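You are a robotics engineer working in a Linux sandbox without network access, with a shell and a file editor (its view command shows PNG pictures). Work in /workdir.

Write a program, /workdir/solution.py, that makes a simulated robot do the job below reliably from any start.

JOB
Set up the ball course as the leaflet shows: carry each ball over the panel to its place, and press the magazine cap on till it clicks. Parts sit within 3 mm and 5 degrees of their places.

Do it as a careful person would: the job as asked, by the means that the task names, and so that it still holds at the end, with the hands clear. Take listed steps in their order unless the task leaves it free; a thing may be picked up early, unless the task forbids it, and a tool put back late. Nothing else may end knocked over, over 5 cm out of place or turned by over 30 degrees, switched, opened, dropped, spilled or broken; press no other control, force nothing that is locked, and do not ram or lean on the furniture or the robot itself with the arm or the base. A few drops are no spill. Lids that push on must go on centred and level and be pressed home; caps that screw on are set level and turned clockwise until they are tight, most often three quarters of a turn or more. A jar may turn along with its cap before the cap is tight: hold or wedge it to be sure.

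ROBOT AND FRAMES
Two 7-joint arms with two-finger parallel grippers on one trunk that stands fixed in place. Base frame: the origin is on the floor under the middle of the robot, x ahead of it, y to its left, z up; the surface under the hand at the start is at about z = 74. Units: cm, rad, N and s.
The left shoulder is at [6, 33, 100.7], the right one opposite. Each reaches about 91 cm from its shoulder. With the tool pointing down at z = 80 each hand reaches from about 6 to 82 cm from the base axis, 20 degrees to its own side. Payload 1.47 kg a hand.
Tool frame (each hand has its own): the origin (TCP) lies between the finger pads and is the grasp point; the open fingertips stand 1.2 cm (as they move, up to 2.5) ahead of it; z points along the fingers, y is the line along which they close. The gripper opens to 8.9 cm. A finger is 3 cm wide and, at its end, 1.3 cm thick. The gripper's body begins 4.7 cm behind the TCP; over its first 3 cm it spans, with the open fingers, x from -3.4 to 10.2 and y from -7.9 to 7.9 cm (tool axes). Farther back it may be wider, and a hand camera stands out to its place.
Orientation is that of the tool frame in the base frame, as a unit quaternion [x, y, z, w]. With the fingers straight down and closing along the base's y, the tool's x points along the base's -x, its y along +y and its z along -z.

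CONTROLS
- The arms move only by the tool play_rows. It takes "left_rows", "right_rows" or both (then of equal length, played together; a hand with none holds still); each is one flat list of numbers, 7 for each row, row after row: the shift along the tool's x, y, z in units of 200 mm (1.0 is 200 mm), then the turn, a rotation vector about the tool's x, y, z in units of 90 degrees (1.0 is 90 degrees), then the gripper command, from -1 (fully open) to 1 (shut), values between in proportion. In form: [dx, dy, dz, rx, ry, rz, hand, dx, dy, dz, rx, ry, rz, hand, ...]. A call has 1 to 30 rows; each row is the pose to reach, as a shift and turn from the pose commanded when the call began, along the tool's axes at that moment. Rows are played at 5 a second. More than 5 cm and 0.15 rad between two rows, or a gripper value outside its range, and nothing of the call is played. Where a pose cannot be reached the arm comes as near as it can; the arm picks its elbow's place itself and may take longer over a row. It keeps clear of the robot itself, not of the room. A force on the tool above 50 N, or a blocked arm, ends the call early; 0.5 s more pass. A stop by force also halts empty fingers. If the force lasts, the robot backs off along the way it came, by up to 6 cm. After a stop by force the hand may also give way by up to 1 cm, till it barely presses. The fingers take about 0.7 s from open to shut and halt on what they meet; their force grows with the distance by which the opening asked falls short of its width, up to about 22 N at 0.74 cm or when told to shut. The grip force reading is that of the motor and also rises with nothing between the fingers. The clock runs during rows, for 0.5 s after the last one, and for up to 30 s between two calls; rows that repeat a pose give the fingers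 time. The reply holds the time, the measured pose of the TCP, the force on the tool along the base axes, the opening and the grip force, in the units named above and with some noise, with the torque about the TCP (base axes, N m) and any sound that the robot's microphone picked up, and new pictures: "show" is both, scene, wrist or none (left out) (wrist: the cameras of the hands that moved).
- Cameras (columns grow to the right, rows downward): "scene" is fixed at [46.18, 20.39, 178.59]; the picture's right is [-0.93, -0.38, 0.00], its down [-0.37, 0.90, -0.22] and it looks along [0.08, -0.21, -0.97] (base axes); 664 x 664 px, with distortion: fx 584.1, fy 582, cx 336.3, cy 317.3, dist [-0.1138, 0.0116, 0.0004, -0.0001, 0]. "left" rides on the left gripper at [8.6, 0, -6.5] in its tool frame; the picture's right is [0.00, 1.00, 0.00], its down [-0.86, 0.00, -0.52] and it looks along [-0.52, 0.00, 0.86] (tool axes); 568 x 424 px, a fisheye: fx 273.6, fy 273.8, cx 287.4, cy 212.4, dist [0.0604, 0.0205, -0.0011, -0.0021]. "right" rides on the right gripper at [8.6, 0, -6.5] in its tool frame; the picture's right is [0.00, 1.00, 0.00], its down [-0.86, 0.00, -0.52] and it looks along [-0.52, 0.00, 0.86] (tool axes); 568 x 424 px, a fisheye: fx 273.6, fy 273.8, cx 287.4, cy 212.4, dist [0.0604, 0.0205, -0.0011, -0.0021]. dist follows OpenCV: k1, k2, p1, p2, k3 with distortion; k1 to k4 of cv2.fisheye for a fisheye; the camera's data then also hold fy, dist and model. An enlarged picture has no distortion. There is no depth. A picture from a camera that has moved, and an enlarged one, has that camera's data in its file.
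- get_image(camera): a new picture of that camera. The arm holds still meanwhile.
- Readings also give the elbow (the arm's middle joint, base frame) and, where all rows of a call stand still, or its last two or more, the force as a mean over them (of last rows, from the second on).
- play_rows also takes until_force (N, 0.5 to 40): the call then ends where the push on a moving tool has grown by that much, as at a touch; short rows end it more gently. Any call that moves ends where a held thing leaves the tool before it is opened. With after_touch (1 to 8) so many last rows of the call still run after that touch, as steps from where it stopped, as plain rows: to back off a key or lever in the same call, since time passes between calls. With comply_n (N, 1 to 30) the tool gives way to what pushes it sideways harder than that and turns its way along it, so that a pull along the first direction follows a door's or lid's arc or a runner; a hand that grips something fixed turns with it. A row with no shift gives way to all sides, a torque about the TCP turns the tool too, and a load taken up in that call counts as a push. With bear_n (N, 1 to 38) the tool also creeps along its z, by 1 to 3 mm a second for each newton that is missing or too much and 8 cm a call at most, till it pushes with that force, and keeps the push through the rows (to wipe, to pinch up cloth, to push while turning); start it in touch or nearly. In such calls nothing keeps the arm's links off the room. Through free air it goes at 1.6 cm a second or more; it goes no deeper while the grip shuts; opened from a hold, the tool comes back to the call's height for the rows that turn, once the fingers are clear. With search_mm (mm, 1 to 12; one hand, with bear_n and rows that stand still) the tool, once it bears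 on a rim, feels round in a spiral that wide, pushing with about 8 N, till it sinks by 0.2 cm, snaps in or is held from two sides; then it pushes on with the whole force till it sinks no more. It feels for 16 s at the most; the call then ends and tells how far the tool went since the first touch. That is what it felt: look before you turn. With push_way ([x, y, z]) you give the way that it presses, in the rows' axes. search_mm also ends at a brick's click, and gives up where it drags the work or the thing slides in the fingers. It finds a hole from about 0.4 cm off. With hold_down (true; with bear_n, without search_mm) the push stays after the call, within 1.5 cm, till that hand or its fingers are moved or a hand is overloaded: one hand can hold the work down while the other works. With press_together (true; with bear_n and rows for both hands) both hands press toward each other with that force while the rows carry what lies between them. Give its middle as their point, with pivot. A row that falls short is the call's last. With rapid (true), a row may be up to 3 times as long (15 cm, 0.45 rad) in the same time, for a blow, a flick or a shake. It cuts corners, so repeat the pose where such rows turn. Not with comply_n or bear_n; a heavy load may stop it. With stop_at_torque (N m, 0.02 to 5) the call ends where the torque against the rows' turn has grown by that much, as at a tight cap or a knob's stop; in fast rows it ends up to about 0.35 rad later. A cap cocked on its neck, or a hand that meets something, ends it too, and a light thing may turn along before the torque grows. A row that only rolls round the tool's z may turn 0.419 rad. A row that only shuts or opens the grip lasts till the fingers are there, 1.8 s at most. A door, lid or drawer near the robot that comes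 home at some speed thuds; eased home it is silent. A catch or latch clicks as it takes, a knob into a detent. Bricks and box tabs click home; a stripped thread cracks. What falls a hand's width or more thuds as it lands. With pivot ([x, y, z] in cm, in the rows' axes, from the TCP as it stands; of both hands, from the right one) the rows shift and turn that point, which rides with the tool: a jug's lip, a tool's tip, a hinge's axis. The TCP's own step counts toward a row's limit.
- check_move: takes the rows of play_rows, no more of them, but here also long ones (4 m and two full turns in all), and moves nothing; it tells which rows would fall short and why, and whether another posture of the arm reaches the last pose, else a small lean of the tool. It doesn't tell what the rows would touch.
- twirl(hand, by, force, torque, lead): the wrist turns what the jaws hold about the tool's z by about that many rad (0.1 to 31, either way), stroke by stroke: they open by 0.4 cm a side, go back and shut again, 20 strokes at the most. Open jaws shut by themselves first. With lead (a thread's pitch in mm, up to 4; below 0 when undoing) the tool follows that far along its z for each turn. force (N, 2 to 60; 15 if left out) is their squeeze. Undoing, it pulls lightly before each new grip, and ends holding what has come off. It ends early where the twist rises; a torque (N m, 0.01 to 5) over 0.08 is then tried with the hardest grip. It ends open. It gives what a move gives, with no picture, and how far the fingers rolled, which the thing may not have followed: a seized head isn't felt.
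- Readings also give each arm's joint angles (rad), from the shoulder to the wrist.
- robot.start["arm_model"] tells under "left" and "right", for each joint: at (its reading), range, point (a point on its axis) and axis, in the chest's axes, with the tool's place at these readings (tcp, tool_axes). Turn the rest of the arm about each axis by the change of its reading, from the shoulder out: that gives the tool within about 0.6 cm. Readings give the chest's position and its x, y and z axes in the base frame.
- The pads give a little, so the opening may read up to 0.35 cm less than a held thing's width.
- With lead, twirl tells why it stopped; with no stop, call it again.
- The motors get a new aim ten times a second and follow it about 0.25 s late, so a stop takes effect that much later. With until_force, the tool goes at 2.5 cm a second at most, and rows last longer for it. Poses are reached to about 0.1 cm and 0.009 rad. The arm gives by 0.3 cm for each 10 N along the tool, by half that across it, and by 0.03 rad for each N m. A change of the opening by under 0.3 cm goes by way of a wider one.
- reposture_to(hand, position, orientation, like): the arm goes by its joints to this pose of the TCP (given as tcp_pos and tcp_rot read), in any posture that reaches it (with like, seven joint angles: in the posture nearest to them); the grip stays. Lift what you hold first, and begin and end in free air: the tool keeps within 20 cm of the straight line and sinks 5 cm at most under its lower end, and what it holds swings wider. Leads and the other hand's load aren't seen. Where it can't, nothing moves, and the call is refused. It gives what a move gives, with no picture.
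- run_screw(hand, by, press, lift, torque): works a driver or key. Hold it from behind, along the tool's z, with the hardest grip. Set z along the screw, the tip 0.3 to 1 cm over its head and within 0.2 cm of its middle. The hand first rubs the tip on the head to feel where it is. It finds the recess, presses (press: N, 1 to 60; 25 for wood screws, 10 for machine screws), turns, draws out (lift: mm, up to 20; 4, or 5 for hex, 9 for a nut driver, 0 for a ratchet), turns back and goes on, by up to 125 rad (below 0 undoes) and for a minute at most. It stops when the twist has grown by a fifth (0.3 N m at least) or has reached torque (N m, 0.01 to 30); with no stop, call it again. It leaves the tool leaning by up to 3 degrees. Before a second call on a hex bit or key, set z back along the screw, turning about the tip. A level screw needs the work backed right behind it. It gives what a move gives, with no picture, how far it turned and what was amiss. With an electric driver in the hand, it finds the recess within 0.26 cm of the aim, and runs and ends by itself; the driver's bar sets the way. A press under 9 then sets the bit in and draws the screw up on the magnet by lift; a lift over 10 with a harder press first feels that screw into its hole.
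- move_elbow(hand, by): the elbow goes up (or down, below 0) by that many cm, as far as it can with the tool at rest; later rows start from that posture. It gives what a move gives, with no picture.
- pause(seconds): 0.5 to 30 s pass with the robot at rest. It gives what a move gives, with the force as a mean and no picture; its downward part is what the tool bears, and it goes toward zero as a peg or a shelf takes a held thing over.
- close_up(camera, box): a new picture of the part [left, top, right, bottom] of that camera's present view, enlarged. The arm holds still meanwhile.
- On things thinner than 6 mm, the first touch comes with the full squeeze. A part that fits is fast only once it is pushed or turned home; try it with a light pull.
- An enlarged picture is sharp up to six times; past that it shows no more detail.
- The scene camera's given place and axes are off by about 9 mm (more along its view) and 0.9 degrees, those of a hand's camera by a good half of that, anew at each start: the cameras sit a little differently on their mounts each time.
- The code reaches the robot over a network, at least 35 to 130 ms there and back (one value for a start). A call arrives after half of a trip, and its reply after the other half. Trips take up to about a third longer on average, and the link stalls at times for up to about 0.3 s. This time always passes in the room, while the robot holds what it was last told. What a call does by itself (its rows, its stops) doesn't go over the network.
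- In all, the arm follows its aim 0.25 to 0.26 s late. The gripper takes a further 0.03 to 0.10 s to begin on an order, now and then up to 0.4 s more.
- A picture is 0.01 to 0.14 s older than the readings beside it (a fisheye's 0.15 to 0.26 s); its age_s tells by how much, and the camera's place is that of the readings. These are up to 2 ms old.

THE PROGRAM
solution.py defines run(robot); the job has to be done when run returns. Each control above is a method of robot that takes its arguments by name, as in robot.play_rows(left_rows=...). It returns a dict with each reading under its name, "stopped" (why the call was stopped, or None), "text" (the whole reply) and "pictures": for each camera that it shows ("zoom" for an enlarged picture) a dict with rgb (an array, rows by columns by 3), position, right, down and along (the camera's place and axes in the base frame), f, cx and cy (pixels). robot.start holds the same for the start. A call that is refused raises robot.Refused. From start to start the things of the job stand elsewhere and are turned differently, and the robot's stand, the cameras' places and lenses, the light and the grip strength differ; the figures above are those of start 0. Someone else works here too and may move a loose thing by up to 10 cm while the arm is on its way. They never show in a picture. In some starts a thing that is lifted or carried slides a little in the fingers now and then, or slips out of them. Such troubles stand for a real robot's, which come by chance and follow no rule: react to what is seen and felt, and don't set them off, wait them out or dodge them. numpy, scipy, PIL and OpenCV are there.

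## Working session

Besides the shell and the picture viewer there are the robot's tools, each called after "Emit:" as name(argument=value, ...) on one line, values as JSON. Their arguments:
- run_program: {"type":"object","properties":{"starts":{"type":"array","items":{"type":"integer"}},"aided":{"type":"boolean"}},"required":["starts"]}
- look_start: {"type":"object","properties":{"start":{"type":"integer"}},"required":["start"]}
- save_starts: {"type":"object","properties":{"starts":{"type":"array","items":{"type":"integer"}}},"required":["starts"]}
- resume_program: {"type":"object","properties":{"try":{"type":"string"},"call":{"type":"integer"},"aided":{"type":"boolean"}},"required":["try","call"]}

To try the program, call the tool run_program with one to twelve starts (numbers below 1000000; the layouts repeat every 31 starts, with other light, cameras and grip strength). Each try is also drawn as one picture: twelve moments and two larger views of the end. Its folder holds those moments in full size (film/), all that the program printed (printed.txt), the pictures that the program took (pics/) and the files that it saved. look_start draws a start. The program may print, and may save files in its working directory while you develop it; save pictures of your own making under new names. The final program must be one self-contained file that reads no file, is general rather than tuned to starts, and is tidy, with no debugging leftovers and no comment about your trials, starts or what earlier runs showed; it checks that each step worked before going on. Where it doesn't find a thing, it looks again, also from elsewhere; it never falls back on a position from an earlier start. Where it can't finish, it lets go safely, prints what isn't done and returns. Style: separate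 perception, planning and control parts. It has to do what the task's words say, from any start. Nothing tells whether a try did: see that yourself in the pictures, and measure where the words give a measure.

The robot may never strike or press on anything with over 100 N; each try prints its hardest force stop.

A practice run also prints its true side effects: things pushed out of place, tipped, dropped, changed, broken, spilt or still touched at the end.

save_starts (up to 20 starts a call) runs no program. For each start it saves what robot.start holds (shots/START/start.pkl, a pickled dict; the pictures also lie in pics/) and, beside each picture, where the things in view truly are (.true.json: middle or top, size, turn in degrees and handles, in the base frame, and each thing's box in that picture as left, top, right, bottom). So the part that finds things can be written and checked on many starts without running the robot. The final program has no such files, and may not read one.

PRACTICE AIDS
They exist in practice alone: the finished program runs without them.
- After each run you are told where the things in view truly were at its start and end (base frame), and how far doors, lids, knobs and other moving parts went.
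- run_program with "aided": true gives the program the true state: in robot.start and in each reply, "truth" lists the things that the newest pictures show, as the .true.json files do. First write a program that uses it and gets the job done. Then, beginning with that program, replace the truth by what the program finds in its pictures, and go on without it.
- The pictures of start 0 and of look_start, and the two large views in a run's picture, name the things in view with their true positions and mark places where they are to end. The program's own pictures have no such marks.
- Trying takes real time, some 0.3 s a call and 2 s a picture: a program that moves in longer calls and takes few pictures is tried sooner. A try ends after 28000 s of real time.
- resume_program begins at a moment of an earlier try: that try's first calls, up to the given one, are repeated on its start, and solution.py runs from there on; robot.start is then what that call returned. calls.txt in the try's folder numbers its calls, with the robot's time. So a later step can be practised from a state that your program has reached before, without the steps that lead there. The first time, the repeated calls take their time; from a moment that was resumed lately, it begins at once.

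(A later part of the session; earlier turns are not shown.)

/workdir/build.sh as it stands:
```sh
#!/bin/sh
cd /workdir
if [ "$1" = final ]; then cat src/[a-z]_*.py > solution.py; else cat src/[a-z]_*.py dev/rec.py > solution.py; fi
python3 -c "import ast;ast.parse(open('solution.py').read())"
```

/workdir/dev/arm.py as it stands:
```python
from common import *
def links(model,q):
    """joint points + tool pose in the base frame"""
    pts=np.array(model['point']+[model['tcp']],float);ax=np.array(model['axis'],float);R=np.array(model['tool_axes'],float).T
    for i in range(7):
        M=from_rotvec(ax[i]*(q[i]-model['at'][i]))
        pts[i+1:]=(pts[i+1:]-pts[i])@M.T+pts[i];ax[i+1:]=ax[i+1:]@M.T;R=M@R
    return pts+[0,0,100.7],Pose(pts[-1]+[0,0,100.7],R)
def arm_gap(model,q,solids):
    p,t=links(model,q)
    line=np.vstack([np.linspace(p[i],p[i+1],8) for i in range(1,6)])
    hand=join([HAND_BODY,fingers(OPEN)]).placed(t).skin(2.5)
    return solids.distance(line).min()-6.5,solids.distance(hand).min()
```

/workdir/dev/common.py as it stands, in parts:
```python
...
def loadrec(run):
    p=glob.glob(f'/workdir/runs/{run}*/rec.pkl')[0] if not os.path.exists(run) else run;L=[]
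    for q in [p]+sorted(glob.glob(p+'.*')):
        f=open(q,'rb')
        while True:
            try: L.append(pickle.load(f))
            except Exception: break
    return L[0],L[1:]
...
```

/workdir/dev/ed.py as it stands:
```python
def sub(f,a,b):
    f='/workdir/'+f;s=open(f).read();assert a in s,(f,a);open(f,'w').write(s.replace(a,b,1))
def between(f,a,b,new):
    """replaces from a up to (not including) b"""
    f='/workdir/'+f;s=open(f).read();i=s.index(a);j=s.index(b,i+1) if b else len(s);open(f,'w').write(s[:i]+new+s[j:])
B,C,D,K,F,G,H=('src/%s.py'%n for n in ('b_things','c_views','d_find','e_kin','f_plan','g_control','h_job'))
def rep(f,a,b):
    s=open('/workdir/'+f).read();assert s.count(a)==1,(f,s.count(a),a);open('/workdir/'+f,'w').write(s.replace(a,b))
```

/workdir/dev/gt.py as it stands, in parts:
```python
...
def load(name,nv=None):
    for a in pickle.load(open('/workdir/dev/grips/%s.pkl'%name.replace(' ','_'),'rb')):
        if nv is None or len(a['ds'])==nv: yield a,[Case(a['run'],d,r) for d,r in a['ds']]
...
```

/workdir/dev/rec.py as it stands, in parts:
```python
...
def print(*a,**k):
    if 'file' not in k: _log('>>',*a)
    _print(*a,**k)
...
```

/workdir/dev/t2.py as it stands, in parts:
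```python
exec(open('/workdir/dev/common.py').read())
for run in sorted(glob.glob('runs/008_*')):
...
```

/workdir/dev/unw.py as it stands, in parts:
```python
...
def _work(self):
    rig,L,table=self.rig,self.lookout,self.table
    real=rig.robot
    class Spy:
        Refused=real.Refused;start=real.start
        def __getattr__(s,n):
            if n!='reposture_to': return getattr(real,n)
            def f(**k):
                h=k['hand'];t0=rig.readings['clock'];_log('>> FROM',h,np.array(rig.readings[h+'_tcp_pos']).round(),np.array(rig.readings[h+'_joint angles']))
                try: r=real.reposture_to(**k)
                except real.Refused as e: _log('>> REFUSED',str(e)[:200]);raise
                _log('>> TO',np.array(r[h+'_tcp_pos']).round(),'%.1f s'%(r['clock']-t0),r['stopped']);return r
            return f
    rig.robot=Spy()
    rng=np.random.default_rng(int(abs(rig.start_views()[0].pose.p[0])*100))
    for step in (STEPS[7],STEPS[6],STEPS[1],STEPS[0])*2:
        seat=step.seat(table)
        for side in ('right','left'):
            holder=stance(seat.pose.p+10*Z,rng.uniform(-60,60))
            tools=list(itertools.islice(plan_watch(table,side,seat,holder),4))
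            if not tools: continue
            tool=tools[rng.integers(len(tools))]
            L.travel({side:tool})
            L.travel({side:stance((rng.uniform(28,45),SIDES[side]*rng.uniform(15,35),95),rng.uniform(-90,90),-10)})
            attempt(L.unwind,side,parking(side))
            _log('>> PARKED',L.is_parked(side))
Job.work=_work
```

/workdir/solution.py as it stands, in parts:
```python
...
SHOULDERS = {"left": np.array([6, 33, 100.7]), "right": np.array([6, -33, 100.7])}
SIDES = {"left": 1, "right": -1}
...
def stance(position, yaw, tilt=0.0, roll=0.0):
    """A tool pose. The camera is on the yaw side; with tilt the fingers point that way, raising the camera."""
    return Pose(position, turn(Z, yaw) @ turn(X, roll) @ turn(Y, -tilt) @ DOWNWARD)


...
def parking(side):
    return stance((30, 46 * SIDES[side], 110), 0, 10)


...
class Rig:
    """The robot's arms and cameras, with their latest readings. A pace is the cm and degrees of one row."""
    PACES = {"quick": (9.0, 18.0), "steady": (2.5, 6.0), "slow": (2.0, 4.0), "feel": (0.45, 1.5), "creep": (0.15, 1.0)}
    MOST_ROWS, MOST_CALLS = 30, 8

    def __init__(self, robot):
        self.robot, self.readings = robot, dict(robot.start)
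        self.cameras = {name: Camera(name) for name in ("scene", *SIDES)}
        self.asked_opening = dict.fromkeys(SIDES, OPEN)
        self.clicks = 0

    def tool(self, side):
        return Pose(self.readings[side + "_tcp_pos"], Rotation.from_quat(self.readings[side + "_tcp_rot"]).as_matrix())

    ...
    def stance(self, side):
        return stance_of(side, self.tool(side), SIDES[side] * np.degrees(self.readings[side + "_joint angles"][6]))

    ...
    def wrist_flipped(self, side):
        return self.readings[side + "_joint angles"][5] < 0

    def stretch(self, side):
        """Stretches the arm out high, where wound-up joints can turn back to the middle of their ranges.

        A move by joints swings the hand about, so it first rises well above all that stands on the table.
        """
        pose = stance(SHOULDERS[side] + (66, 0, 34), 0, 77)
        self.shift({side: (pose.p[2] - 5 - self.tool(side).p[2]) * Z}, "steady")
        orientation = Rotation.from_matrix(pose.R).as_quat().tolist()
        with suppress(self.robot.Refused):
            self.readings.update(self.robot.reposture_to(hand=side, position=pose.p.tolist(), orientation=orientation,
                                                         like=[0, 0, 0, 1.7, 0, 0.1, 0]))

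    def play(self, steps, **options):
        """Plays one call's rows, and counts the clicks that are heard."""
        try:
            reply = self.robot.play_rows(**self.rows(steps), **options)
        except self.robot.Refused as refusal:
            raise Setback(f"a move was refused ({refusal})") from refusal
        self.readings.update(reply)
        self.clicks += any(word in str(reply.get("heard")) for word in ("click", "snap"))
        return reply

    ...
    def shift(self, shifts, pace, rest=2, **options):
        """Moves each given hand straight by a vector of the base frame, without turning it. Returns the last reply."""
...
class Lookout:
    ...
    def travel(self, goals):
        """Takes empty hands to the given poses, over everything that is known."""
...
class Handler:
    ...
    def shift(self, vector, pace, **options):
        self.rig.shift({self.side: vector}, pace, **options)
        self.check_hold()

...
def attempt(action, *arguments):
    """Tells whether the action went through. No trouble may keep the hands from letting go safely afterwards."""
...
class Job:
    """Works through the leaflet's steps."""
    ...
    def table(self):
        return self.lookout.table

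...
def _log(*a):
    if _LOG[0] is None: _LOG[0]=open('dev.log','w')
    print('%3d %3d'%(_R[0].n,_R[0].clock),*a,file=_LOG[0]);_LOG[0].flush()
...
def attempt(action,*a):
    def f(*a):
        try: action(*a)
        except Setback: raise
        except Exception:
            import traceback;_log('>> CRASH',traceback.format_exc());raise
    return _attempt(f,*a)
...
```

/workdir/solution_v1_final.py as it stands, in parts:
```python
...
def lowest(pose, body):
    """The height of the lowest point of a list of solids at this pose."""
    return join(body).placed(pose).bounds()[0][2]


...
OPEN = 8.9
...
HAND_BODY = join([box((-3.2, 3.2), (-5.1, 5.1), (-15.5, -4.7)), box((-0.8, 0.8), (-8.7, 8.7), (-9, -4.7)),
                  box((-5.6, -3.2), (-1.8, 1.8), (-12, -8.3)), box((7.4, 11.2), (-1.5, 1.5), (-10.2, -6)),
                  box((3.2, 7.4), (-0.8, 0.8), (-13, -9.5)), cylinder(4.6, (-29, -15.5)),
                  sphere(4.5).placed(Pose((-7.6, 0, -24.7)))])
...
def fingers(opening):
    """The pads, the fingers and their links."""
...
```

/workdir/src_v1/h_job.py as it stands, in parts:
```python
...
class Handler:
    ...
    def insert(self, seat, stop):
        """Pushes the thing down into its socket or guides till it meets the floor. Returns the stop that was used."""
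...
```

```bash
cd /workdir; cat > /tmp/collect.py <<'E'
exec(open('/workdir/dev/common.py').read())
out=[]
for d in sorted(glob.glob('runs/*/dev.log')):
    if 'UNWIND' not in open(d).read(): continue
    run=d.split('/')[1]
    try: s,L=loadrec(run)
    except Exception as e: print(run,'no rec');continue
    for i,(name,k,r) in enumerate(L):
        if name=='reposture_to':
            prev=[x for x in L[:i] if 'right_tcp_pos' in x[2]][-1][2]
            h=k['hand']
            out.append(dict(run=run,i=i,side=h,model=s['arm_model'][h],q0=prev[h+'_joint angles'],p0=prev[h+'_tcp_pos'],k=k,q1=r.get(h+'_joint angles'),refused=r.get('refused'),dt=r.get('clock',0)-prev['clock']))
pickle.dump(out,open('/workdir/dev/repostures.pkl','wb'));print(len(out))
E
time python3 -c "import sys;sys.path.insert(0,'.');exec(open('/tmp/collect.py').read())" | tail -5
cat > /tmp/a.py <<'E'
exec(open('/workdir/dev/common.py').read())
exec(open('/workdir/dev/arm.py').read().replace('from common import *',''))
R=pickle.load(open('/workdir/dev/repostures.pkl','rb'))
def path(m,q0,q1):
    T=[links(m,np.array(q0)*(1-s)+s*np.array(q1))[1] for s in np.linspace(0,1,25)]
    P=np.array([t.p for t in T]);a,b=P[0],P[-1];u=np.clip((P-a)@(b-a)/((b-a)@(b-a)+1e-9),0,1)
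    return round(min(a[2],b[2])-P[:,2].min(),1),round(np.linalg.norm(P-a-u[:,None]*(b-a),axis=1).max(),1),round(min(lowest(t,[HAND_BODY,fingers(OPEN)]) for t in T),1)
seen=0
for r in R:
    if r['run'][:3] in('039','041') and np.random.rand()>.15: continue
    if r['refused']: print(r['run'],'REFUSED',r['refused'][:100]);continue
    print(r['run'],r['side'][0],np.round(r['p0'][2]),np.array(r['q0']).round(1),'->',np.array(r['q1']).round(1),path(r['model'],r['q0'],r['q1']),'wanted',path(r['model'],r['q0'],r['k']['like']),round(r['dt']))
E
python3 -c "import sys;sys.path.insert(0,'.');exec(open('/tmp/a.py').read())" | sed 's/np.float64//g' | cut -c1-200
```

```text
026_start167 no rec
026_start171 no rec
026_start172 no rec
027_start151 no rec
149
032_start196 r 110.0 [ 1.  -1.4 -0.6  2.3 -0.7  1.9  0.5] -> [ 0.1 -0.  -0.1  1.7  0.   0.1 -0. ] ((0.0), (9.1), (108.6)) wanted ((0.0), (10.1), (108.6)) 3
032_start208 r 110.0 [ 1.7  0.4 -2.6  2.  -2.8 -1.4  2.2] -> [ 0.2 -0.  -0.2  1.7  0.   0.1 -0. ] ((0.8), (11.8), (107.3)) wanted ((1.1), (12.7), (107.0)) 4
032_start208 l 110.0 [ 1.4 -1.6 -0.5  2.2 -0.9  2.3  0.8] -> [ 0.2 -0.  -0.2  1.7 -0.   0.1  0. ] ((0.0), (16.8), (108.6)) wanted ((0.0), (18.7), (108.6)) 3
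032_start208 l 110.0 [-0.7 -0.8  0.1  2.4  0.2  1.5 -0.6] -> [-0.1 -0.   0.1  1.7  0.   0.1 -0. ] ((0.0), (8.1), (108.2)) wanted ((0.0), (8.3), (108.2)) 2
032_start208 l 109.0 [ 0.  -0.9 -0.3  2.4 -0.2  1.5 -0.2] -> [ 0.1  0.  -0.1  1.7 -0.   0.1  0. ] ((0.0), (5.0), (107.9)) wanted ((0.0), (4.8), (107.9)) 2
032_start208 l 110.0 [-0.7 -0.8  0.1  2.4  0.2  1.5 -0.7] -> [-0.2  0.   0.2  1.7 -0.   0.1  0. ] ((0.0), (8.6), (108.4)) wanted ((0.0), (8.6), (108.4)) 2
034_start219 r 110.0 [ 2.1  0.9 -2.9  2.4  0.3  1.5 -0.9] -> [ 0.3 -0.  -0.3  1.7 -0.   0.1  0. ] ((10.4), (26.6), (96.1)) wanted ((13.1), (28.7), (93.5)) 4
034_start230 r 110.0 [ 1.2 -1.5 -0.5  2.2 -0.8  2.1  0.6] -> [ 0.1  0.  -0.1  1.7 -0.   0.1  0. ] ((0.0), (13.4), (108.8)) wanted ((0.0), (14.5), (108.8)) 3
035_start239 r 110.0 [-1.2 -0.3  0.4  1.9 -2.9 -1.4  2.3] -> [-0.1 -0.   0.1  1.7  0.   0.1 -0. ] ((0.0), (9.0), (108.6)) wanted ((0.0), (9.2), (108.6)) 4
035_start239 l 110.0 [ 1.4 -1.6 -0.5  2.2 -0.9  2.3  0.8] -> [ 0.1  0.  -0.1  1.7 -0.   0.1  0. ] ((0.0), (17.1), (108.4)) wanted ((0.0), (18.4), (108.4)) 3
035_start242 r 110.0 [ 2.1  0.9 -2.9  2.4  0.3  1.5 -0.8] -> [ 0.4  0.  -0.4  1.7 -0.   0.1  0. ] ((8.5), (25.1), (97.9)) wanted ((12.8), (28.4), (93.8)) 4
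038_start265 r 102.0 [-1.9  1.6  2.1  2.8 -1.1  1.   0. ] -> [-0.6 -0.   0.6  1.7  0.   0.1 -0. ] ((16.0), (26.8), (82.4)) wanted ((25.6), (31.6), (73.1)) 4
039_start17 r 130.0 [-2.1  0.8  2.6  1.5 -0.6  2.2  0.3] -> [-0.4  0.4  0.8  0.8  2.4 -0.7 -2.8] ((0.0), (22.0), (127.0)) wanted ((21.0), (26.6), (106.6)) 5
039_start17 l 129.0 [ 0.5 -0.7 -0.4  1.5 -0.3  2.  -0.1] -> [ 0.5  0.7 -1.7  0.9 -1.6 -1.   2.5] ((0.0), (36.0), (128.0)) wanted ((0.0), (2.5), (128.0)) 5
039_start17 l 120.0 [-0.9 -0.2  0.2  1.6 -3.  -1.7  2.5] -> [ 0.4  0.5 -1.   0.8 -2.2 -0.8  2.7] ((0.0), (10.6), (118.7)) wanted ((0.1), (15.0), (118.3)) 2
039_start2 l 120.0 [ 2.2  0.2 -2.8  1.5 -3.  -1.7  2.5] -> [ 0.4  0.5 -1.1  0.8 -2.2 -0.8  2.7] ((0.0), (2.8), (118.6)) wanted ((0.8), (10.0), (117.5)) 3
039_start2 l 120.0 [-0.9 -0.2  0.3  1.6 -3.  -1.7  2.5] -> [ 0.4  0.5 -1.   0.8 -2.2 -0.8  2.7] ((0.0), (10.8), (118.6)) wanted ((0.1), (14.9), (118.2)) 2
039_start22 l 120.0 [-0.8 -0.2  0.1  1.5 -3.  -1.7  2.5] -> [ 0.4  0.5 -1.   0.8 -2.2 -0.8  2.7] ((0.0), (10.2), (118.7)) wanted ((0.1), (15.0), (118.3)) 2
039_start25 r 120.0 [ 2.1  0.2 -2.8  1.6 -3.  -1.7  2.5] -> [ 0.5  0.6 -1.4  0.8 -1.8 -0.9  2.6] ((0.0), (4.4), (118.6)) wanted ((0.9), (9.9), (117.3)) 2
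039_start25 r 120.0 [ 2.2  0.2 -2.8  1.6 -3.  -1.7  2.5] -> [ 0.4  0.5 -1.1  0.8 -2.1 -0.8  2.7] ((0.0), (3.1), (118.6)) wanted ((0.8), (10.3), (117.4)) 3
039_start25 l 120.0 [-1.  -0.2  0.3  1.6 -3.  -1.7  2.5] -> [ 0.4  0.5 -1.1  0.8 -2.2 -0.8  2.7] ((0.0), (11.1), (118.5)) wanted ((0.1), (14.8), (118.1)) 2
039_start48 r 120.0 [ 2.3  0.2 -2.9  1.6 -3.  -1.7  2.5] -> [ 0.5  0.5 -1.2  0.8 -2.1 -0.8  2.7] ((0.0), (3.9), (118.7)) wanted ((0.7), (11.0), (117.6)) 3
039_start48 r 120.0 [ 2.2  0.2 -2.9  1.6 -3.  -1.7  2.5] -> [ 0.5  0.5 -1.2  0.8 -2.1 -0.8  2.7] ((0.0), (3.6), (118.7)) wanted ((0.8), (10.7), (117.5)) 3
039_start53 l 130.0 [ 0.8 -0.8 -0.5  1.5 -0.5  2.1  0.1] -> [ 0.5  0.5 -1.1  0.8 -2.1 -0.8  2.7] ((0.0), (33.7), (128.0)) wanted ((0.0), (7.6), (128.0)) 4
039_start53 r 120.0 [ 2.1  0.2 -2.8  1.6 -3.  -1.7  2.5] -> [ 0.5  0.6 -1.3  0.8 -1.9 -0.8  2.6] ((0.0), (3.9), (118.5)) wanted ((0.8), (9.9), (117.3)) 2
039_start53 r 120.0 [-0.8 -0.2  0.2  1.5 -3.  -1.7  2.5] -> [ 0.4  0.5 -1.   0.8 -2.2 -0.8  2.7] ((0.0), (10.1), (118.7)) wanted ((0.1), (15.0), (118.3)) 2
041_start285 r 120.0 [ 2.3  0.2 -3.   1.5 -3.  -1.7  2.5] -> [ 0.4  0.5 -1.1  0.8 -2.1 -0.8  2.7] ((0.0), (4.2), (118.7)) wanted ((0.6), (10.8), (117.7)) 3
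041_start285 r 120.0 [-0.9 -0.2  0.2  1.5 -3.  -1.7  2.5] -> [ 0.4  0.5 -1.   0.8 -2.2 -0.8  2.7] ((0.0), (10.6), (118.6)) wanted ((0.1), (14.8), (118.2)) 2
real	0m4.129s
user	0m1.872s
sys	0m1.324s
```

```bash
cd /workdir; cat > /tmp/a.py <<'E'
exec(open('/workdir/dev/common.py').read())
R=pickle.load(open('/workdir/dev/repostures.pkl','rb'))
last=None
for r in R:
    if r['run']!=last: print(r['run'],r['k'],np.round(r['p0']),np.round(r['q1'],2),round(r['dt'],1))
    last=r['run']
E
python3 -c "import sys;sys.path.insert(0,'.');exec(open('/tmp/a.py').read())" | cut -c1-330; ls -la --time-style=full-iso runs/038_start265/dev.log runs/039_start2/dev.log; grep -E "FROM|TO|UNWIND|PARKED|REFUSED" runs/039_start2/dev.log | head -40
```

```text
032_start196 {'hand': 'right', 'position': [72.0, -33.0, 134.7], 'orientation': [0.7826081568524139, 0.0, 0.6225146366376195, 0.0], 'like': [0, 0, 0, 1.7, 0, 0.1, 0]} [ 30. -46. 110.] [ 0.13 -0.   -0.13  1.71  0.02  0.09 -0.02] 2.8
032_start208 {'hand': 'right', 'position': [72.0, -33.0, 134.7], 'orientation': [0.7826081568524139, 0.0, 0.6225146366376195, 0.0], 'like': [0, 0, 0, 1.7, 0, 0.1, 0]} [ 30. -46. 110.] [ 0.22 -0.   -0.22  1.71  0.02  0.09 -0.02] 3.9
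034_start219 {'hand': 'right', 'position': [72.0, -33.0, 134.7], 'orientation': [0.7826081568524139, 0.0, 0.6225146366376195, 0.0], 'like': [0, 0, 0, 1.7, 0, 0.1, 0]} [ 30. -46. 110.] [ 0.26 -0.   -0.26  1.71 -0.    0.08  0.  ] 4.0
034_start230 {'hand': 'right', 'position': [72.0, -33.0, 134.7], 'orientation': [0.7826081568524139, 0.0, 0.6225146366376195, 0.0], 'like': [0, 0, 0, 1.7, 0, 0.1, 0]} [ 30. -46. 110.] [ 0.1   0.   -0.1   1.71 -0.02  0.09  0.02] 3.1
035_start239 {'hand': 'right', 'position': [72.0, -33.0, 134.7], 'orientation': [0.7826081568524139, 0.0, 0.6225146366376195, 0.0], 'like': [0, 0, 0, 1.7, 0, 0.1, 0]} [ 30. -46. 110.] [-0.11 -0.    0.11  1.72  0.    0.08 -0.  ] 4.0
035_start242 {'hand': 'right', 'position': [72.0, -33.0, 134.7], 'orientation': [0.7826081568524139, 0.0, 0.6225146366376195, 0.0], 'like': [0, 0, 0, 1.7, 0, 0.1, 0]} [ 30. -46. 110.] [ 0.39  0.   -0.39  1.71 -0.01  0.08  0.01] 4.0
038_start265 {'hand': 'right', 'position': [72.0, -33.0, 134.7], 'orientation': [0.7826081568524139, 0.0, 0.6225146366376195, 0.0], 'like': [0, 0, 0, 1.7, 0, 0.1, 0]} [ 39. -21. 102.] [-0.56 -0.    0.56  1.71  0.02  0.09 -0.02] 3.6
039_start17 {'hand': 'right', 'position': [72.0, -33.0, 134.7], 'orientation': [0.7826081568524139, 0.0, 0.6225146366376195, 0.0], 'like': [0, 0, 0, 1.7, 0, 0.1, 0]} [ 30. -46. 130.] [-0.36  0.44  0.85  0.79  2.36 -0.72 -2.76] 4.7
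039_start2 {'hand': 'right', 'position': [72.0, -33.0, 134.7], 'orientation': [0.7826081568524139, 0.0, 0.6225146366376195, 0.0], 'like': [0, 0, 0, 1.7, 0, 0.1, 0]} [ 30. -46. 130.] [-0.4   0.47  0.96  0.79  2.28 -0.75 -2.74] 4.1
039_start22 {'hand': 'right', 'position': [72.0, -33.0, 134.7], 'orientation': [0.7826081568524139, 0.0, 0.6225146366376195, 0.0], 'like': [0, 0, 0, 1.7, 0, 0.1, 0]} [ 30. -46. 130.] [ 0.47  0.49 -1.12  0.83 -2.12 -0.77  2.66] 4.3
039_start25 {'hand': 'right', 'position': [72.0, -33.0, 134.7], 'orientation': [0.7826081568524139, 0.0, 0.6225146366376195, 0.0], 'like': [0, 0, 0, 1.7, 0, 0.1, 0]} [ 30. -46. 130.] [ 0.42  0.48 -1.02  0.8  -2.22 -0.76  2.71] 5.1
039_start48 {'hand': 'right', 'position': [72.0, -33.0, 134.7], 'orientation': [0.7826081568524139, 0.0, 0.6225146366376195, 0.0], 'like': [0, 0, 0, 1.7, 0, 0.1, 0]} [ 30. -46. 130.] [-0.37  0.45  0.88  0.78  2.35 -0.73 -2.77] 4.4
039_start53 {'hand': 'right', 'position': [72.0, -33.0, 134.7], 'orientation': [0.7826081568524139, 0.0, 0.6225146366376195, 0.0], 'like': [0, 0, 0, 1.7, 0, 0.1, 0]} [ 30. -46. 130.] [ 0.46  0.5  -1.11  0.82 -2.13 -0.78  2.67] 4.3
041_start278 {'hand': 'left', 'position': [72.0, 33.0, 134.7], 'orientation': [0.7826081568524139, 0.0, 0.6225146366376195, 0.0], 'like': [0, 0, 0, 1.7, 0, 0.1, 0]} [ 30.  46. 130.] [-0.37  0.46  0.9   0.77  2.32 -0.74 -2.76] 4.0
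041_start285 {'hand': 'right', 'position': [72.0, -33.0, 134.7], 'orientation': [0.7826081568524139, 0.0, 0.6225146366376195, 0.0], 'like': [0, 0, 0, 1.7, 0, 0.1, 0]} [ 30. -46. 130.] [-0.37  0.46  0.89  0.78  2.33 -0.74 -2.76] 5.0
-rw-r--r-- 1 agent agent 31217 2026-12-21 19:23:04.708716814 +0000 runs/038_start265/dev.log
-rw-r--r-- 1 agent agent  8768 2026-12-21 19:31:56.381964421 +0000 runs/039_start2/dev.log
 26  65 >> FROM right [ 30. -46. 130.] [-2.33  0.74  2.64  1.49 -0.46  2.11  0.12]
 27  69 >> TO [ 72. -33. 135.] 4.1 s None
 27  69 >> UNWIND right [-0.41  0.47  0.96  0.79  2.29 -0.75 -2.75]
 28  72 >> PARKED True
 32  82 >> FROM left [ 30.  46. 130.] [-2.25  0.76  2.64  1.49 -0.5   2.13  0.17]
 33  87 >> TO [ 72.  33. 135.] 4.6 s None
 33  87 >> UNWIND left [-0.4   0.47  0.95  0.79  2.28 -0.74 -2.73]
 34  90 >> PARKED True
 38 100 >> FROM right [ 30. -46. 118.] [-2.2   0.54  2.32  1.68  2.72 -1.66 -3.05]
 39 107 >> TO [ 72. -33. 135.] 7.3 s None
 39 107 >> UNWIND right [ 0.55  0.72 -1.72  0.87 -1.52 -1.    2.55]
 40 109 >> PARKED True
 44 119 >> FROM left [ 30.  46. 118.] [-2.25  0.53  2.36  1.69  2.74 -1.65 -3.06]
 45 126 >> TO [ 72.  33. 135.] 7.5 s None
 45 126 >> UNWIND left [ 0.56  0.7  -1.7   0.89 -1.54 -0.98  2.53]
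 46 129 >> PARKED True
 50 137 >> FROM right [ 30. -46. 120.] [ 2.29  0.2  -2.95  1.54 -3.   -1.66  2.51]
 51 140 >> TO [ 72. -33. 135.] 3.0 s None
 51 140 >> UNWIND right [ 0.47  0.5  -1.15  0.83 -2.09 -0.78  2.65]
 52 144 >> PARKED True
 56 154 >> FROM left [ 30.  46. 120.] [ 2.14  0.21 -2.82  1.55 -2.97 -1.65  2.48]
 57 157 >> TO [ 72.  33. 135.] 2.9 s None
 57 157 >> UNWIND left [ 0.48  0.5  -1.16  0.82 -2.1  -0.78  2.67]
 58 160 >> PARKED True
 62 171 >> FROM right [ 30. -46. 120.] [ 2.12  0.21 -2.82  1.55 -2.96 -1.65  2.46]
 63 173 >> TO [ 72. -33. 135.] 2.6 s None
 63 173 >> UNWIND right [ 0.5   0.56 -1.32  0.81 -1.94 -0.85  2.63]
 64 176 >> PARKED True
 68 183 >> FROM left [ 30.  46. 120.] [ 2.2   0.23 -2.88  1.57 -2.97 -1.65  2.47]
 69 186 >> TO [ 72.  33. 135.] 2.8 s None
 69 186 >> UNWIND left [ 0.47  0.51 -1.16  0.82 -2.09 -0.79  2.66]
 70 189 >> PARKED True
 74 198 >> FROM right [ 30. -46. 120.] [ 2.23  0.2  -2.9   1.54 -2.98 -1.66  2.5 ]
 75 201 >> TO [ 72. -33. 135.] 2.9 s None
 75 201 >> UNWIND right [ 0.45  0.49 -1.08  0.81 -2.16 -0.77  2.68]
 76 204 >> PARKED True
 80 213 >> FROM left [ 30.  46. 120.] [ 2.19  0.21 -2.86  1.55 -2.97 -1.66  2.49]
 81 216 >> TO [ 72.  33. 135.] 3.0 s None
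 81 216 >> UNWIND left [ 0.49  0.5  -1.17  0.84 -2.08 -0.78  2.65]
 82 219 >> PARKED True
```

```bash
cd /workdir; cat > dev/rep.py <<'E'

# ---- practice harness: what reposture_to does from several heights ----
def _go(rig,side,pos,tilt,like,yaw=0):
    pose=stance(pos,yaw,tilt);t0=rig.readings['clock'];q0=np.array(rig.readings[side+'_joint angles']);p0=np.array(rig.readings[side+'_tcp_pos']).round()
    try:
        r=rig.robot.reposture_to(hand=side,position=pose.p.tolist(),orientation=Rotation.from_matrix(pose.R).as_quat().tolist(),like=like)
        rig.readings.update(r);_log('>>',p0,q0,'->',pose.p,np.array(r[side+'_joint angles']),'%.1f s'%(r['clock']-t0),r['stopped'])
    except rig.robot.Refused as e: _log('>>',p0,q0,'->',pose.p,'REFUSED',str(e)[:300])
def _runjob(self):
    rig,L=self.rig,self.lookout
    rig.shift({side: max(112 - rig.tool(side).p[2], 0) * Z for side in SIDES}, "quick", rest=0)
    L.travel({s:parking(s) for s in SIDES})
    like=[0,0,0,1.7,0,0.1,0];side='right';goal=SHOULDERS[side]+(66,0,34)
    for z in (110,114,118,122,126,130,110):
        L.travel({side:parking(side)})
        rig.shift({side:(z-rig.tool(side).p[2])*Z},'steady')
        _log('>> Z',z)
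        _go(rig,side,goal,77,like)
        if rig.wrist_flipped(side):
            _go(rig,side,goal,77,like)
        if rig.wrist_flipped(side):
            _go(rig,side,SHOULDERS[side]+(53.2,0,34.6),54,[0,-.3,0,1.7,0,0.8,0])
    return []
Job.run=_runjob
E
./build.sh; cat dev/rep.py >> solution.py
```

```text
(no output)
```

Emit:
run_program(starts=[2], aided=true)

```text
start 2: the program ran to its end; ended at 70 s after 29 calls; force stops 0; side effects: none; picture: runs/042_start2/film.png
truly, at the start (base frame, cm): magazine tube middle [71.0, 35.7, 80.1], turned -48.0 degrees; tall ball stand middle [67.8, 23.3, 79.4], turned -71.0 degrees; short ball stand middle [36.5, -14.5, 77.4], turned 28.0 degrees; hurdle plate middle [47.1, 13.0, 79.0], turned -90.0 degrees; practice ball middle [79.6, -13.5, 75.9], turned -167.0 degrees; practice ball middle [50.2, -10.4, 75.9], turned 29.0 degrees; practice ball middle [42.2, -26.4, 75.9], turned 44.0 degrees; practice ball middle [56.4, -23.5, 76.4], turned 11.0 degrees; practice ball middle [64.0, -37.1, 75.9], turned 30.0 degrees; magazine cap middle [58.1, 36.2, 74.9], turned 90.0 degrees; parts rack middle [47.0, 20.0, 75.3], turned -90.0 degrees; ball rack middle [56.5, -23.5, 74.5], turned -90.0 degrees
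truly, at the end (base frame, cm): magazine tube middle [71.0, 35.7, 80.1], turned -48.0 degrees; tall ball stand middle [67.8, 23.3, 79.4], turned -71.0 degrees; short ball stand middle [36.5, -14.5, 77.4], turned 28.0 degrees; hurdle plate middle [47.1, 13.0, 79.0], turned -90.0 degrees; practice ball middle [79.6, -13.5, 75.9], turned -167.0 degrees; practice ball middle [50.2, -10.4, 75.9], turned 29.0 degrees; practice ball middle [42.2, -26.4, 75.9], turned 44.0 degrees; practice ball middle [56.4, -23.5, 76.4], turned 11.0 degrees; practice ball middle [64.0, -37.1, 75.9], turned 30.0 degrees; magazine cap middle [58.1, 36.2, 74.9], turned 90.0 degrees
The ball course is set up.
real 32 cpu 0
```

```bash
cd /workdir; cat runs/042_start2/dev.log
```

```text
  4   6 >> Z 110
  5   8 >> [ 30. -46. 110.] [-0.04 -0.88 -0.31  2.36 -0.19  1.46 -0.26] -> [ 72.  -33.  134.7] [ 0.08  0.   -0.08  1.71 -0.01  0.1   0.01] 2.3 s None
  7  12 >> Z 114
  8  15 >> [ 30. -46. 114.] [-0.17 -0.81 -0.23  2.23 -0.1   1.54 -0.34] -> [ 72.  -33.  134.7] [-0.   -0.    0.    1.72 -0.01  0.08  0.01] 2.4 s None
 10  19 >> Z 118
 11  22 >> [ 30. -46. 118.] [-0.16 -0.76 -0.22  2.09 -0.1   1.63 -0.35] -> [ 72.  -33.  134.7] [ 1.75 -0.52 -1.42  1.58 -1.33  0.44  0.84] 3.0 s None
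 13  26 >> Z 122
 14  31 >> [ 30. -46. 122.] [ 0.89 -1.   -0.5   1.85 -0.56  1.99  0.27] -> [ 72.  -33.  134.7] [ 0.55  0.7  -1.68  0.87 -1.56 -0.98  2.55] 4.7 s None
 15  32 >> [ 72. -33. 135.] [ 0.55  0.7  -1.68  0.87 -1.56 -0.98  2.55] -> [ 72.  -33.  134.7] [ 0.55  0.7  -1.68  0.87 -1.56 -0.98  2.55] 0.9 s None
 16  36 >> [ 72. -33. 135.] [ 0.55  0.7  -1.68  0.87 -1.56 -0.98  2.55] -> [ 59.2 -33.  135.3] [ 0.01 -0.3  -0.01  1.7  -0.    0.8   0.  ] 3.9 s None
 18  41 >> Z 126
 19  46 >> [ 30. -46. 126.] [-0.09 -0.63 -0.24  1.75 -0.09  1.85 -0.33] -> [ 72.  -33.  134.7] [ 0.54  0.71 -1.7   0.86 -1.54 -0.99  2.56] 5.3 s None
 20  47 >> [ 72. -33. 135.] [ 0.54  0.71 -1.7   0.86 -1.54 -0.99  2.56] -> [ 72.  -33.  134.7] [ 0.54  0.71 -1.7   0.86 -1.54 -0.99  2.56] 0.8 s None
 21  50 >> [ 72. -33. 135.] [ 0.54  0.71 -1.7   0.86 -1.54 -0.99  2.56] -> [ 59.2 -33.  135.3] [ 0.04 -0.3  -0.03  1.71 -0.02  0.8   0.01] 3.7 s None
 23  55 >> Z 130
 24  60 >> [ 30. -46. 130.] [-0.09 -0.53 -0.24  1.54 -0.07  1.95 -0.34] -> [ 72.  -33.  134.7] [ 0.48  0.48 -1.11  0.85 -2.13 -0.76  2.65] 4.4 s None
 25  60 >> [ 72. -33. 135.] [ 0.48  0.48 -1.11  0.85 -2.13 -0.76  2.65] -> [ 72.  -33.  134.7] [ 0.48  0.48 -1.11  0.85 -2.13 -0.76  2.66] 0.9 s None
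 26  64 >> [ 72. -33. 135.] [ 0.48  0.48 -1.11  0.85 -2.13 -0.76  2.66] -> [ 59.2 -33.  135.3] [ 0.   -0.3  -0.    1.71  0.    0.79 -0.  ] 3.7 s None
 28  68 >> Z 110
 29  70 >> [ 30. -46. 110.] [-0.14 -0.86 -0.26  2.36 -0.14  1.46 -0.31] -> [ 72.  -33.  134.7] [ 0.05  0.   -0.06  1.71 -0.01  0.1   0.01] 2.3 s None
 29  70 >> The ball course is set up.
 29  70 >> real 32 cpu 0
```

```bash
cd /workdir; python3 - <<'E'
exec(open('dev/ed.py').read())
between(G,'    def stretch(self, side):','    def play(self','''    def stretch(self, side):
        """Stretches the arm out high, where wound-up joints can turn back to the middle of their ranges.

        A move by joints swings the hand about, so it first rises well above all that stands on the table.
        """
        self.shift({side: (130 - self.tool(side).p[2]) * Z}, "steady")
        for ahead in (0, 10, 0):
            pose = stance(SHOULDERS[side] + (53 + ahead, 0, 34.5), 0, 54)
            with suppress(self.robot.Refused):
                self.readings.update(self.robot.reposture_to(
                    hand=side, position=pose.p.tolist(), orientation=Rotation.from_matrix(pose.R).as_quat().tolist(),
                    like=list(self.EASY_JOINTS)))
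            if np.allclose(self.readings[side + "_joint angles"], self.EASY_JOINTS, atol=0.9):
                break

''')
rep(G,"    MOST_ROWS, MOST_CALLS = 30, 8\n","    MOST_ROWS, MOST_CALLS = 30, 8\n    EASY_JOINTS = (0.0, -0.3, 0.0, 1.7, 0.0, 0.8, 0.0)\n")
E
sed -i "s/_log('>> TO',np.array(r\[h+'_tcp_pos'\]).round(),/_log('>> TO',np.array(r[h+'_tcp_pos']).round(),np.array(r[h+'_joint angles']),/" dev/unw.py
python3 - <<'E'
s=open('/workdir/dev/unw.py').read()
s=s.replace("""            attempt(L.unwind,side,parking(side))
""","""            if rng.random()<.4:
                L.travel({side:parking(side)});rig.shift({side:(126-rig.tool(side).p[2])*Z},'steady')
                pose=stance(SHOULDERS[side]+(66,0,34),0,77)
                with suppress(real.Refused): rig.readings.update(real.reposture_to(hand=side,position=pose.p.tolist(),orientation=Rotation.from_matrix(pose.R).as_quat().tolist(),like=[0.4,0.5,-1,0.8,-2.2,-0.8,2.7] if rng.random()<.5 else [-.4,.5,.9,.8,2.3,-.7,-2.8]))
                if rng.random()<.5: L.travel({side:stance((rng.uniform(28,45),SIDES[side]*rng.uniform(15,35),95),rng.uniform(-90,90),0)})
            attempt(L.unwind,side,parking(side))
""")
open('/workdir/dev/unw.py','w').write(s)
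E
./build.sh; cat dev/unw.py >> solution.py
```

```text
(no output)
```

Emit:
run_program(starts=[2,17,22,25], aided=true)

```text
start 2: the program ran to its end; ended at 330 s after 159 calls; force stops 0; side effects: none; picture: runs/043_start2/film.png
truly, at the start (base frame, cm): magazine tube middle [71.0, 35.7, 80.1], turned -48.0 degrees; tall ball stand middle [67.8, 23.3, 79.4], turned -71.0 degrees; short ball stand middle [36.5, -14.5, 77.4], turned 28.0 degrees; hurdle plate middle [47.1, 13.0, 79.0], turned -90.0 degrees; practice ball middle [79.6, -13.5, 75.9], turned -167.0 degrees; practice ball middle [50.2, -10.4, 75.9], turned 29.0 degrees; practice ball middle [42.2, -26.4, 75.9], turned 44.0 degrees; practice ball middle [56.4, -23.5, 76.4], turned 11.0 degrees; practice ball middle [64.0, -37.1, 75.9], turned 30.0 degrees; magazine cap middle [58.1, 36.2, 74.9], turned 90.0 degrees; parts rack middle [47.0, 20.0, 75.3], turned -90.0 degrees; ball rack middle [56.5, -23.5, 74.5], turned -90.0 degrees
truly, at the end (base frame, cm): magazine tube middle [71.0, 35.7, 80.1], turned -48.0 degrees; tall ball stand middle [67.8, 23.3, 79.4], turned -71.0 degrees; short ball stand middle [36.5, -14.5, 77.4], turned 28.0 degrees; hurdle plate middle [47.1, 13.0, 79.0], turned -90.0 degrees; practice ball middle [79.6, -13.5, 75.9], turned -167.0 degrees; practice ball middle [50.2, -10.4, 75.9], turned 29.0 degrees; practice ball middle [42.2, -26.4, 75.9], turned 44.0 degrees; practice ball middle [56.4, -23.5, 76.4], turned 11.0 degrees; practice ball middle [64.0, -37.1, 75.9], turned 30.0 degrees; magazine cap middle [58.1, 36.2, 74.9], turned 90.0 degrees
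Not in place: hurdle plate, tube, black ball, white ball, red ball, cap, short stand, tall stand, orange ball, green ball
real 275 cpu 47

start 17: the program ran to its end; ended at 352 s after 160 calls; force stops 0; side effects: none; picture: runs/043_start17/film.png
truly, at the start (base frame, cm): magazine tube middle [60.5, 38.9, 80.1], turned -169.0 degrees; tall ball stand middle [38.2, 33.6, 79.4], turned -175.0 degrees; short ball stand middle [56.5, 24.1, 77.4], turned -146.0 degrees; hurdle plate middle [26.3, 18.5, 79.0], turned -100.0 degrees; practice ball middle [42.5, -4.6, 75.9], turned -117.0 degrees; practice ball middle [32.6, 1.5, 75.9], turned -95.0 degrees; practice ball middle [56.0, 3.7, 75.9], turned 96.0 degrees; practice ball middle [38.9, -24.6, 75.9], turned -141.0 degrees; practice ball middle [29.4, -27.6, 75.9], turned -98.0 degrees; magazine cap middle [49.3, 46.2, 74.9], turned -49.0 degrees; parts rack middle [27.5, 25.4, 75.3], turned -100.0 degrees; ball rack middle [41.5, -13.5, 74.5], turned -90.0 degrees; leaflet middle [74.9, 10.2, 87.3], turned -88.0 degrees
truly, at the end (base frame, cm): magazine tube middle [60.5, 38.9, 80.1], turned -169.0 degrees; tall ball stand middle [38.2, 33.6, 79.4], turned -175.0 degrees; short ball stand middle [56.5, 24.1, 77.4], turned -146.0 degrees; hurdle plate middle [26.3, 18.5, 79.0], turned -100.0 degrees; practice ball middle [42.5, -4.6, 75.9], turned -117.0 degrees; practice ball middle [32.6, 1.5, 75.9], turned -95.0 degrees; practice ball middle [56.0, 3.7, 75.9], turned 96.0 degrees; practice ball middle [38.9, -24.6, 75.9], turned -141.0 degrees; practice ball middle [29.4, -27.6, 75.9], turned -98.0 degrees; magazine cap middle [49.3, 46.2, 74.9], turned -49.0 degrees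; parts rack middle [27.5, 25.4, 75.3], turned -100.0 degrees; ring binder middle [67.5, -42.0, 89.9], turned -90.0 degrees
Not in place: hurdle plate, tube, black ball, white ball, red ball, cap, short stand, tall stand, orange ball, green ball
real 282 cpu 41

start 22: the program ran to its end; ended at 374 s after 163 calls; force stops 0; side effects: none; picture: runs/043_start22/film.png
truly, at the start (base frame, cm): magazine tube middle [62.0, 22.5, 80.1], turned 61.0 degrees; tall ball stand middle [47.3, 39.2, 79.4], turned 13.0 degrees; short ball stand middle [63.9, 13.4, 77.4], turned -23.0 degrees; hurdle plate middle [35.7, 10.2, 79.0], turned -100.0 degrees; practice ball middle [60.4, -6.3, 75.9], turned 99.0 degrees; practice ball middle [39.8, -0.4, 75.9], turned -167.0 degrees; practice ball middle [31.6, -6.0, 75.9], turned 148.0 degrees; practice ball middle [53.9, -39.9, 75.9], turned -135.0 degrees; practice ball middle [31.5, -13.3, 75.9], turned 116.0 degrees; magazine cap middle [62.3, 3.5, 74.9], turned 147.0 degrees; ball rack middle [46.5, -23.5, 74.5], turned -90.0 degrees; parts rack middle [37.0, 17.1, 75.3], turned -100.0 degrees; leaflet middle [80.4, 14.5, 87.3], turned -89.0 degrees
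truly, at the end (base frame, cm): magazine tube middle [62.0, 22.5, 80.1], turned 61.0 degrees; tall ball stand middle [47.3, 39.2, 79.4], turned 13.0 degrees; short ball stand middle [63.9, 13.4, 77.4], turned -23.0 degrees; hurdle plate middle [35.7, 10.2, 79.0], turned -100.0 degrees; practice ball middle [60.4, -6.3, 75.9], turned 99.0 degrees; practice ball middle [39.8, -0.4, 75.9], turned -167.0 degrees; practice ball middle [31.6, -6.0, 75.9], turned 148.0 degrees; practice ball middle [53.9, -39.9, 75.9], turned -135.0 degrees; practice ball middle [31.5, -13.3, 75.9], turned 116.0 degrees; magazine cap middle [62.3, 3.5, 74.9], turned 147.0 degrees
Not in place: hurdle plate, tube, black ball, white ball, red ball, cap, short stand, tall stand, orange ball, green ball
real 298 cpu 45

start 25: the program ran to its end; ended at 367 s after 160 calls; force stops 0; side effects: none; picture: runs/043_start25/film.png
truly, at the start (base frame, cm): magazine tube middle [61.4, 35.7, 80.1], turned -121.0 degrees; tall ball stand middle [75.0, 15.7, 79.4], turned 57.0 degrees; short ball stand middle [48.7, -7.5, 77.4], turned -87.0 degrees; hurdle plate middle [53.0, 9.8, 79.0], turned -84.0 degrees; practice ball middle [47.8, -26.3, 75.9], turned 153.0 degrees; practice ball middle [79.5, -28.1, 75.9], turned -65.0 degrees; practice ball middle [48.3, -15.6, 75.9], turned -114.0 degrees; practice ball middle [46.6, -33.0, 75.9], turned -21.0 degrees; practice ball middle [71.2, -40.0, 75.9], turned 167.0 degrees; magazine cap middle [79.2, -2.8, 74.9], turned -178.0 degrees; ball rack middle [61.5, -28.5, 74.5], turned -90.0 degrees; parts rack middle [52.3, 16.8, 75.3], turned -84.0 degrees
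truly, at the end (base frame, cm): magazine tube middle [61.4, 35.7, 80.1], turned -121.0 degrees; tall ball stand middle [75.0, 15.7, 79.4], turned 57.0 degrees; short ball stand middle [48.7, -7.5, 77.4], turned -87.0 degrees; hurdle plate middle [53.0, 9.8, 79.0], turned -84.0 degrees; practice ball middle [47.8, -26.3, 75.9], turned 153.0 degrees; practice ball middle [79.5, -28.1, 75.9], turned -65.0 degrees; practice ball middle [48.3, -15.6, 75.9], turned -114.0 degrees; practice ball middle [46.6, -33.0, 75.9], turned -21.0 degrees; practice ball middle [71.2, -40.0, 75.9], turned 167.0 degrees; magazine cap middle [79.2, -2.8, 74.9], turned -178.0 degrees
Not in place: hurdle plate, tube, black ball, white ball, red ball, cap, short stand, tall stand, orange ball, green ball
real 300 cpu 62
```

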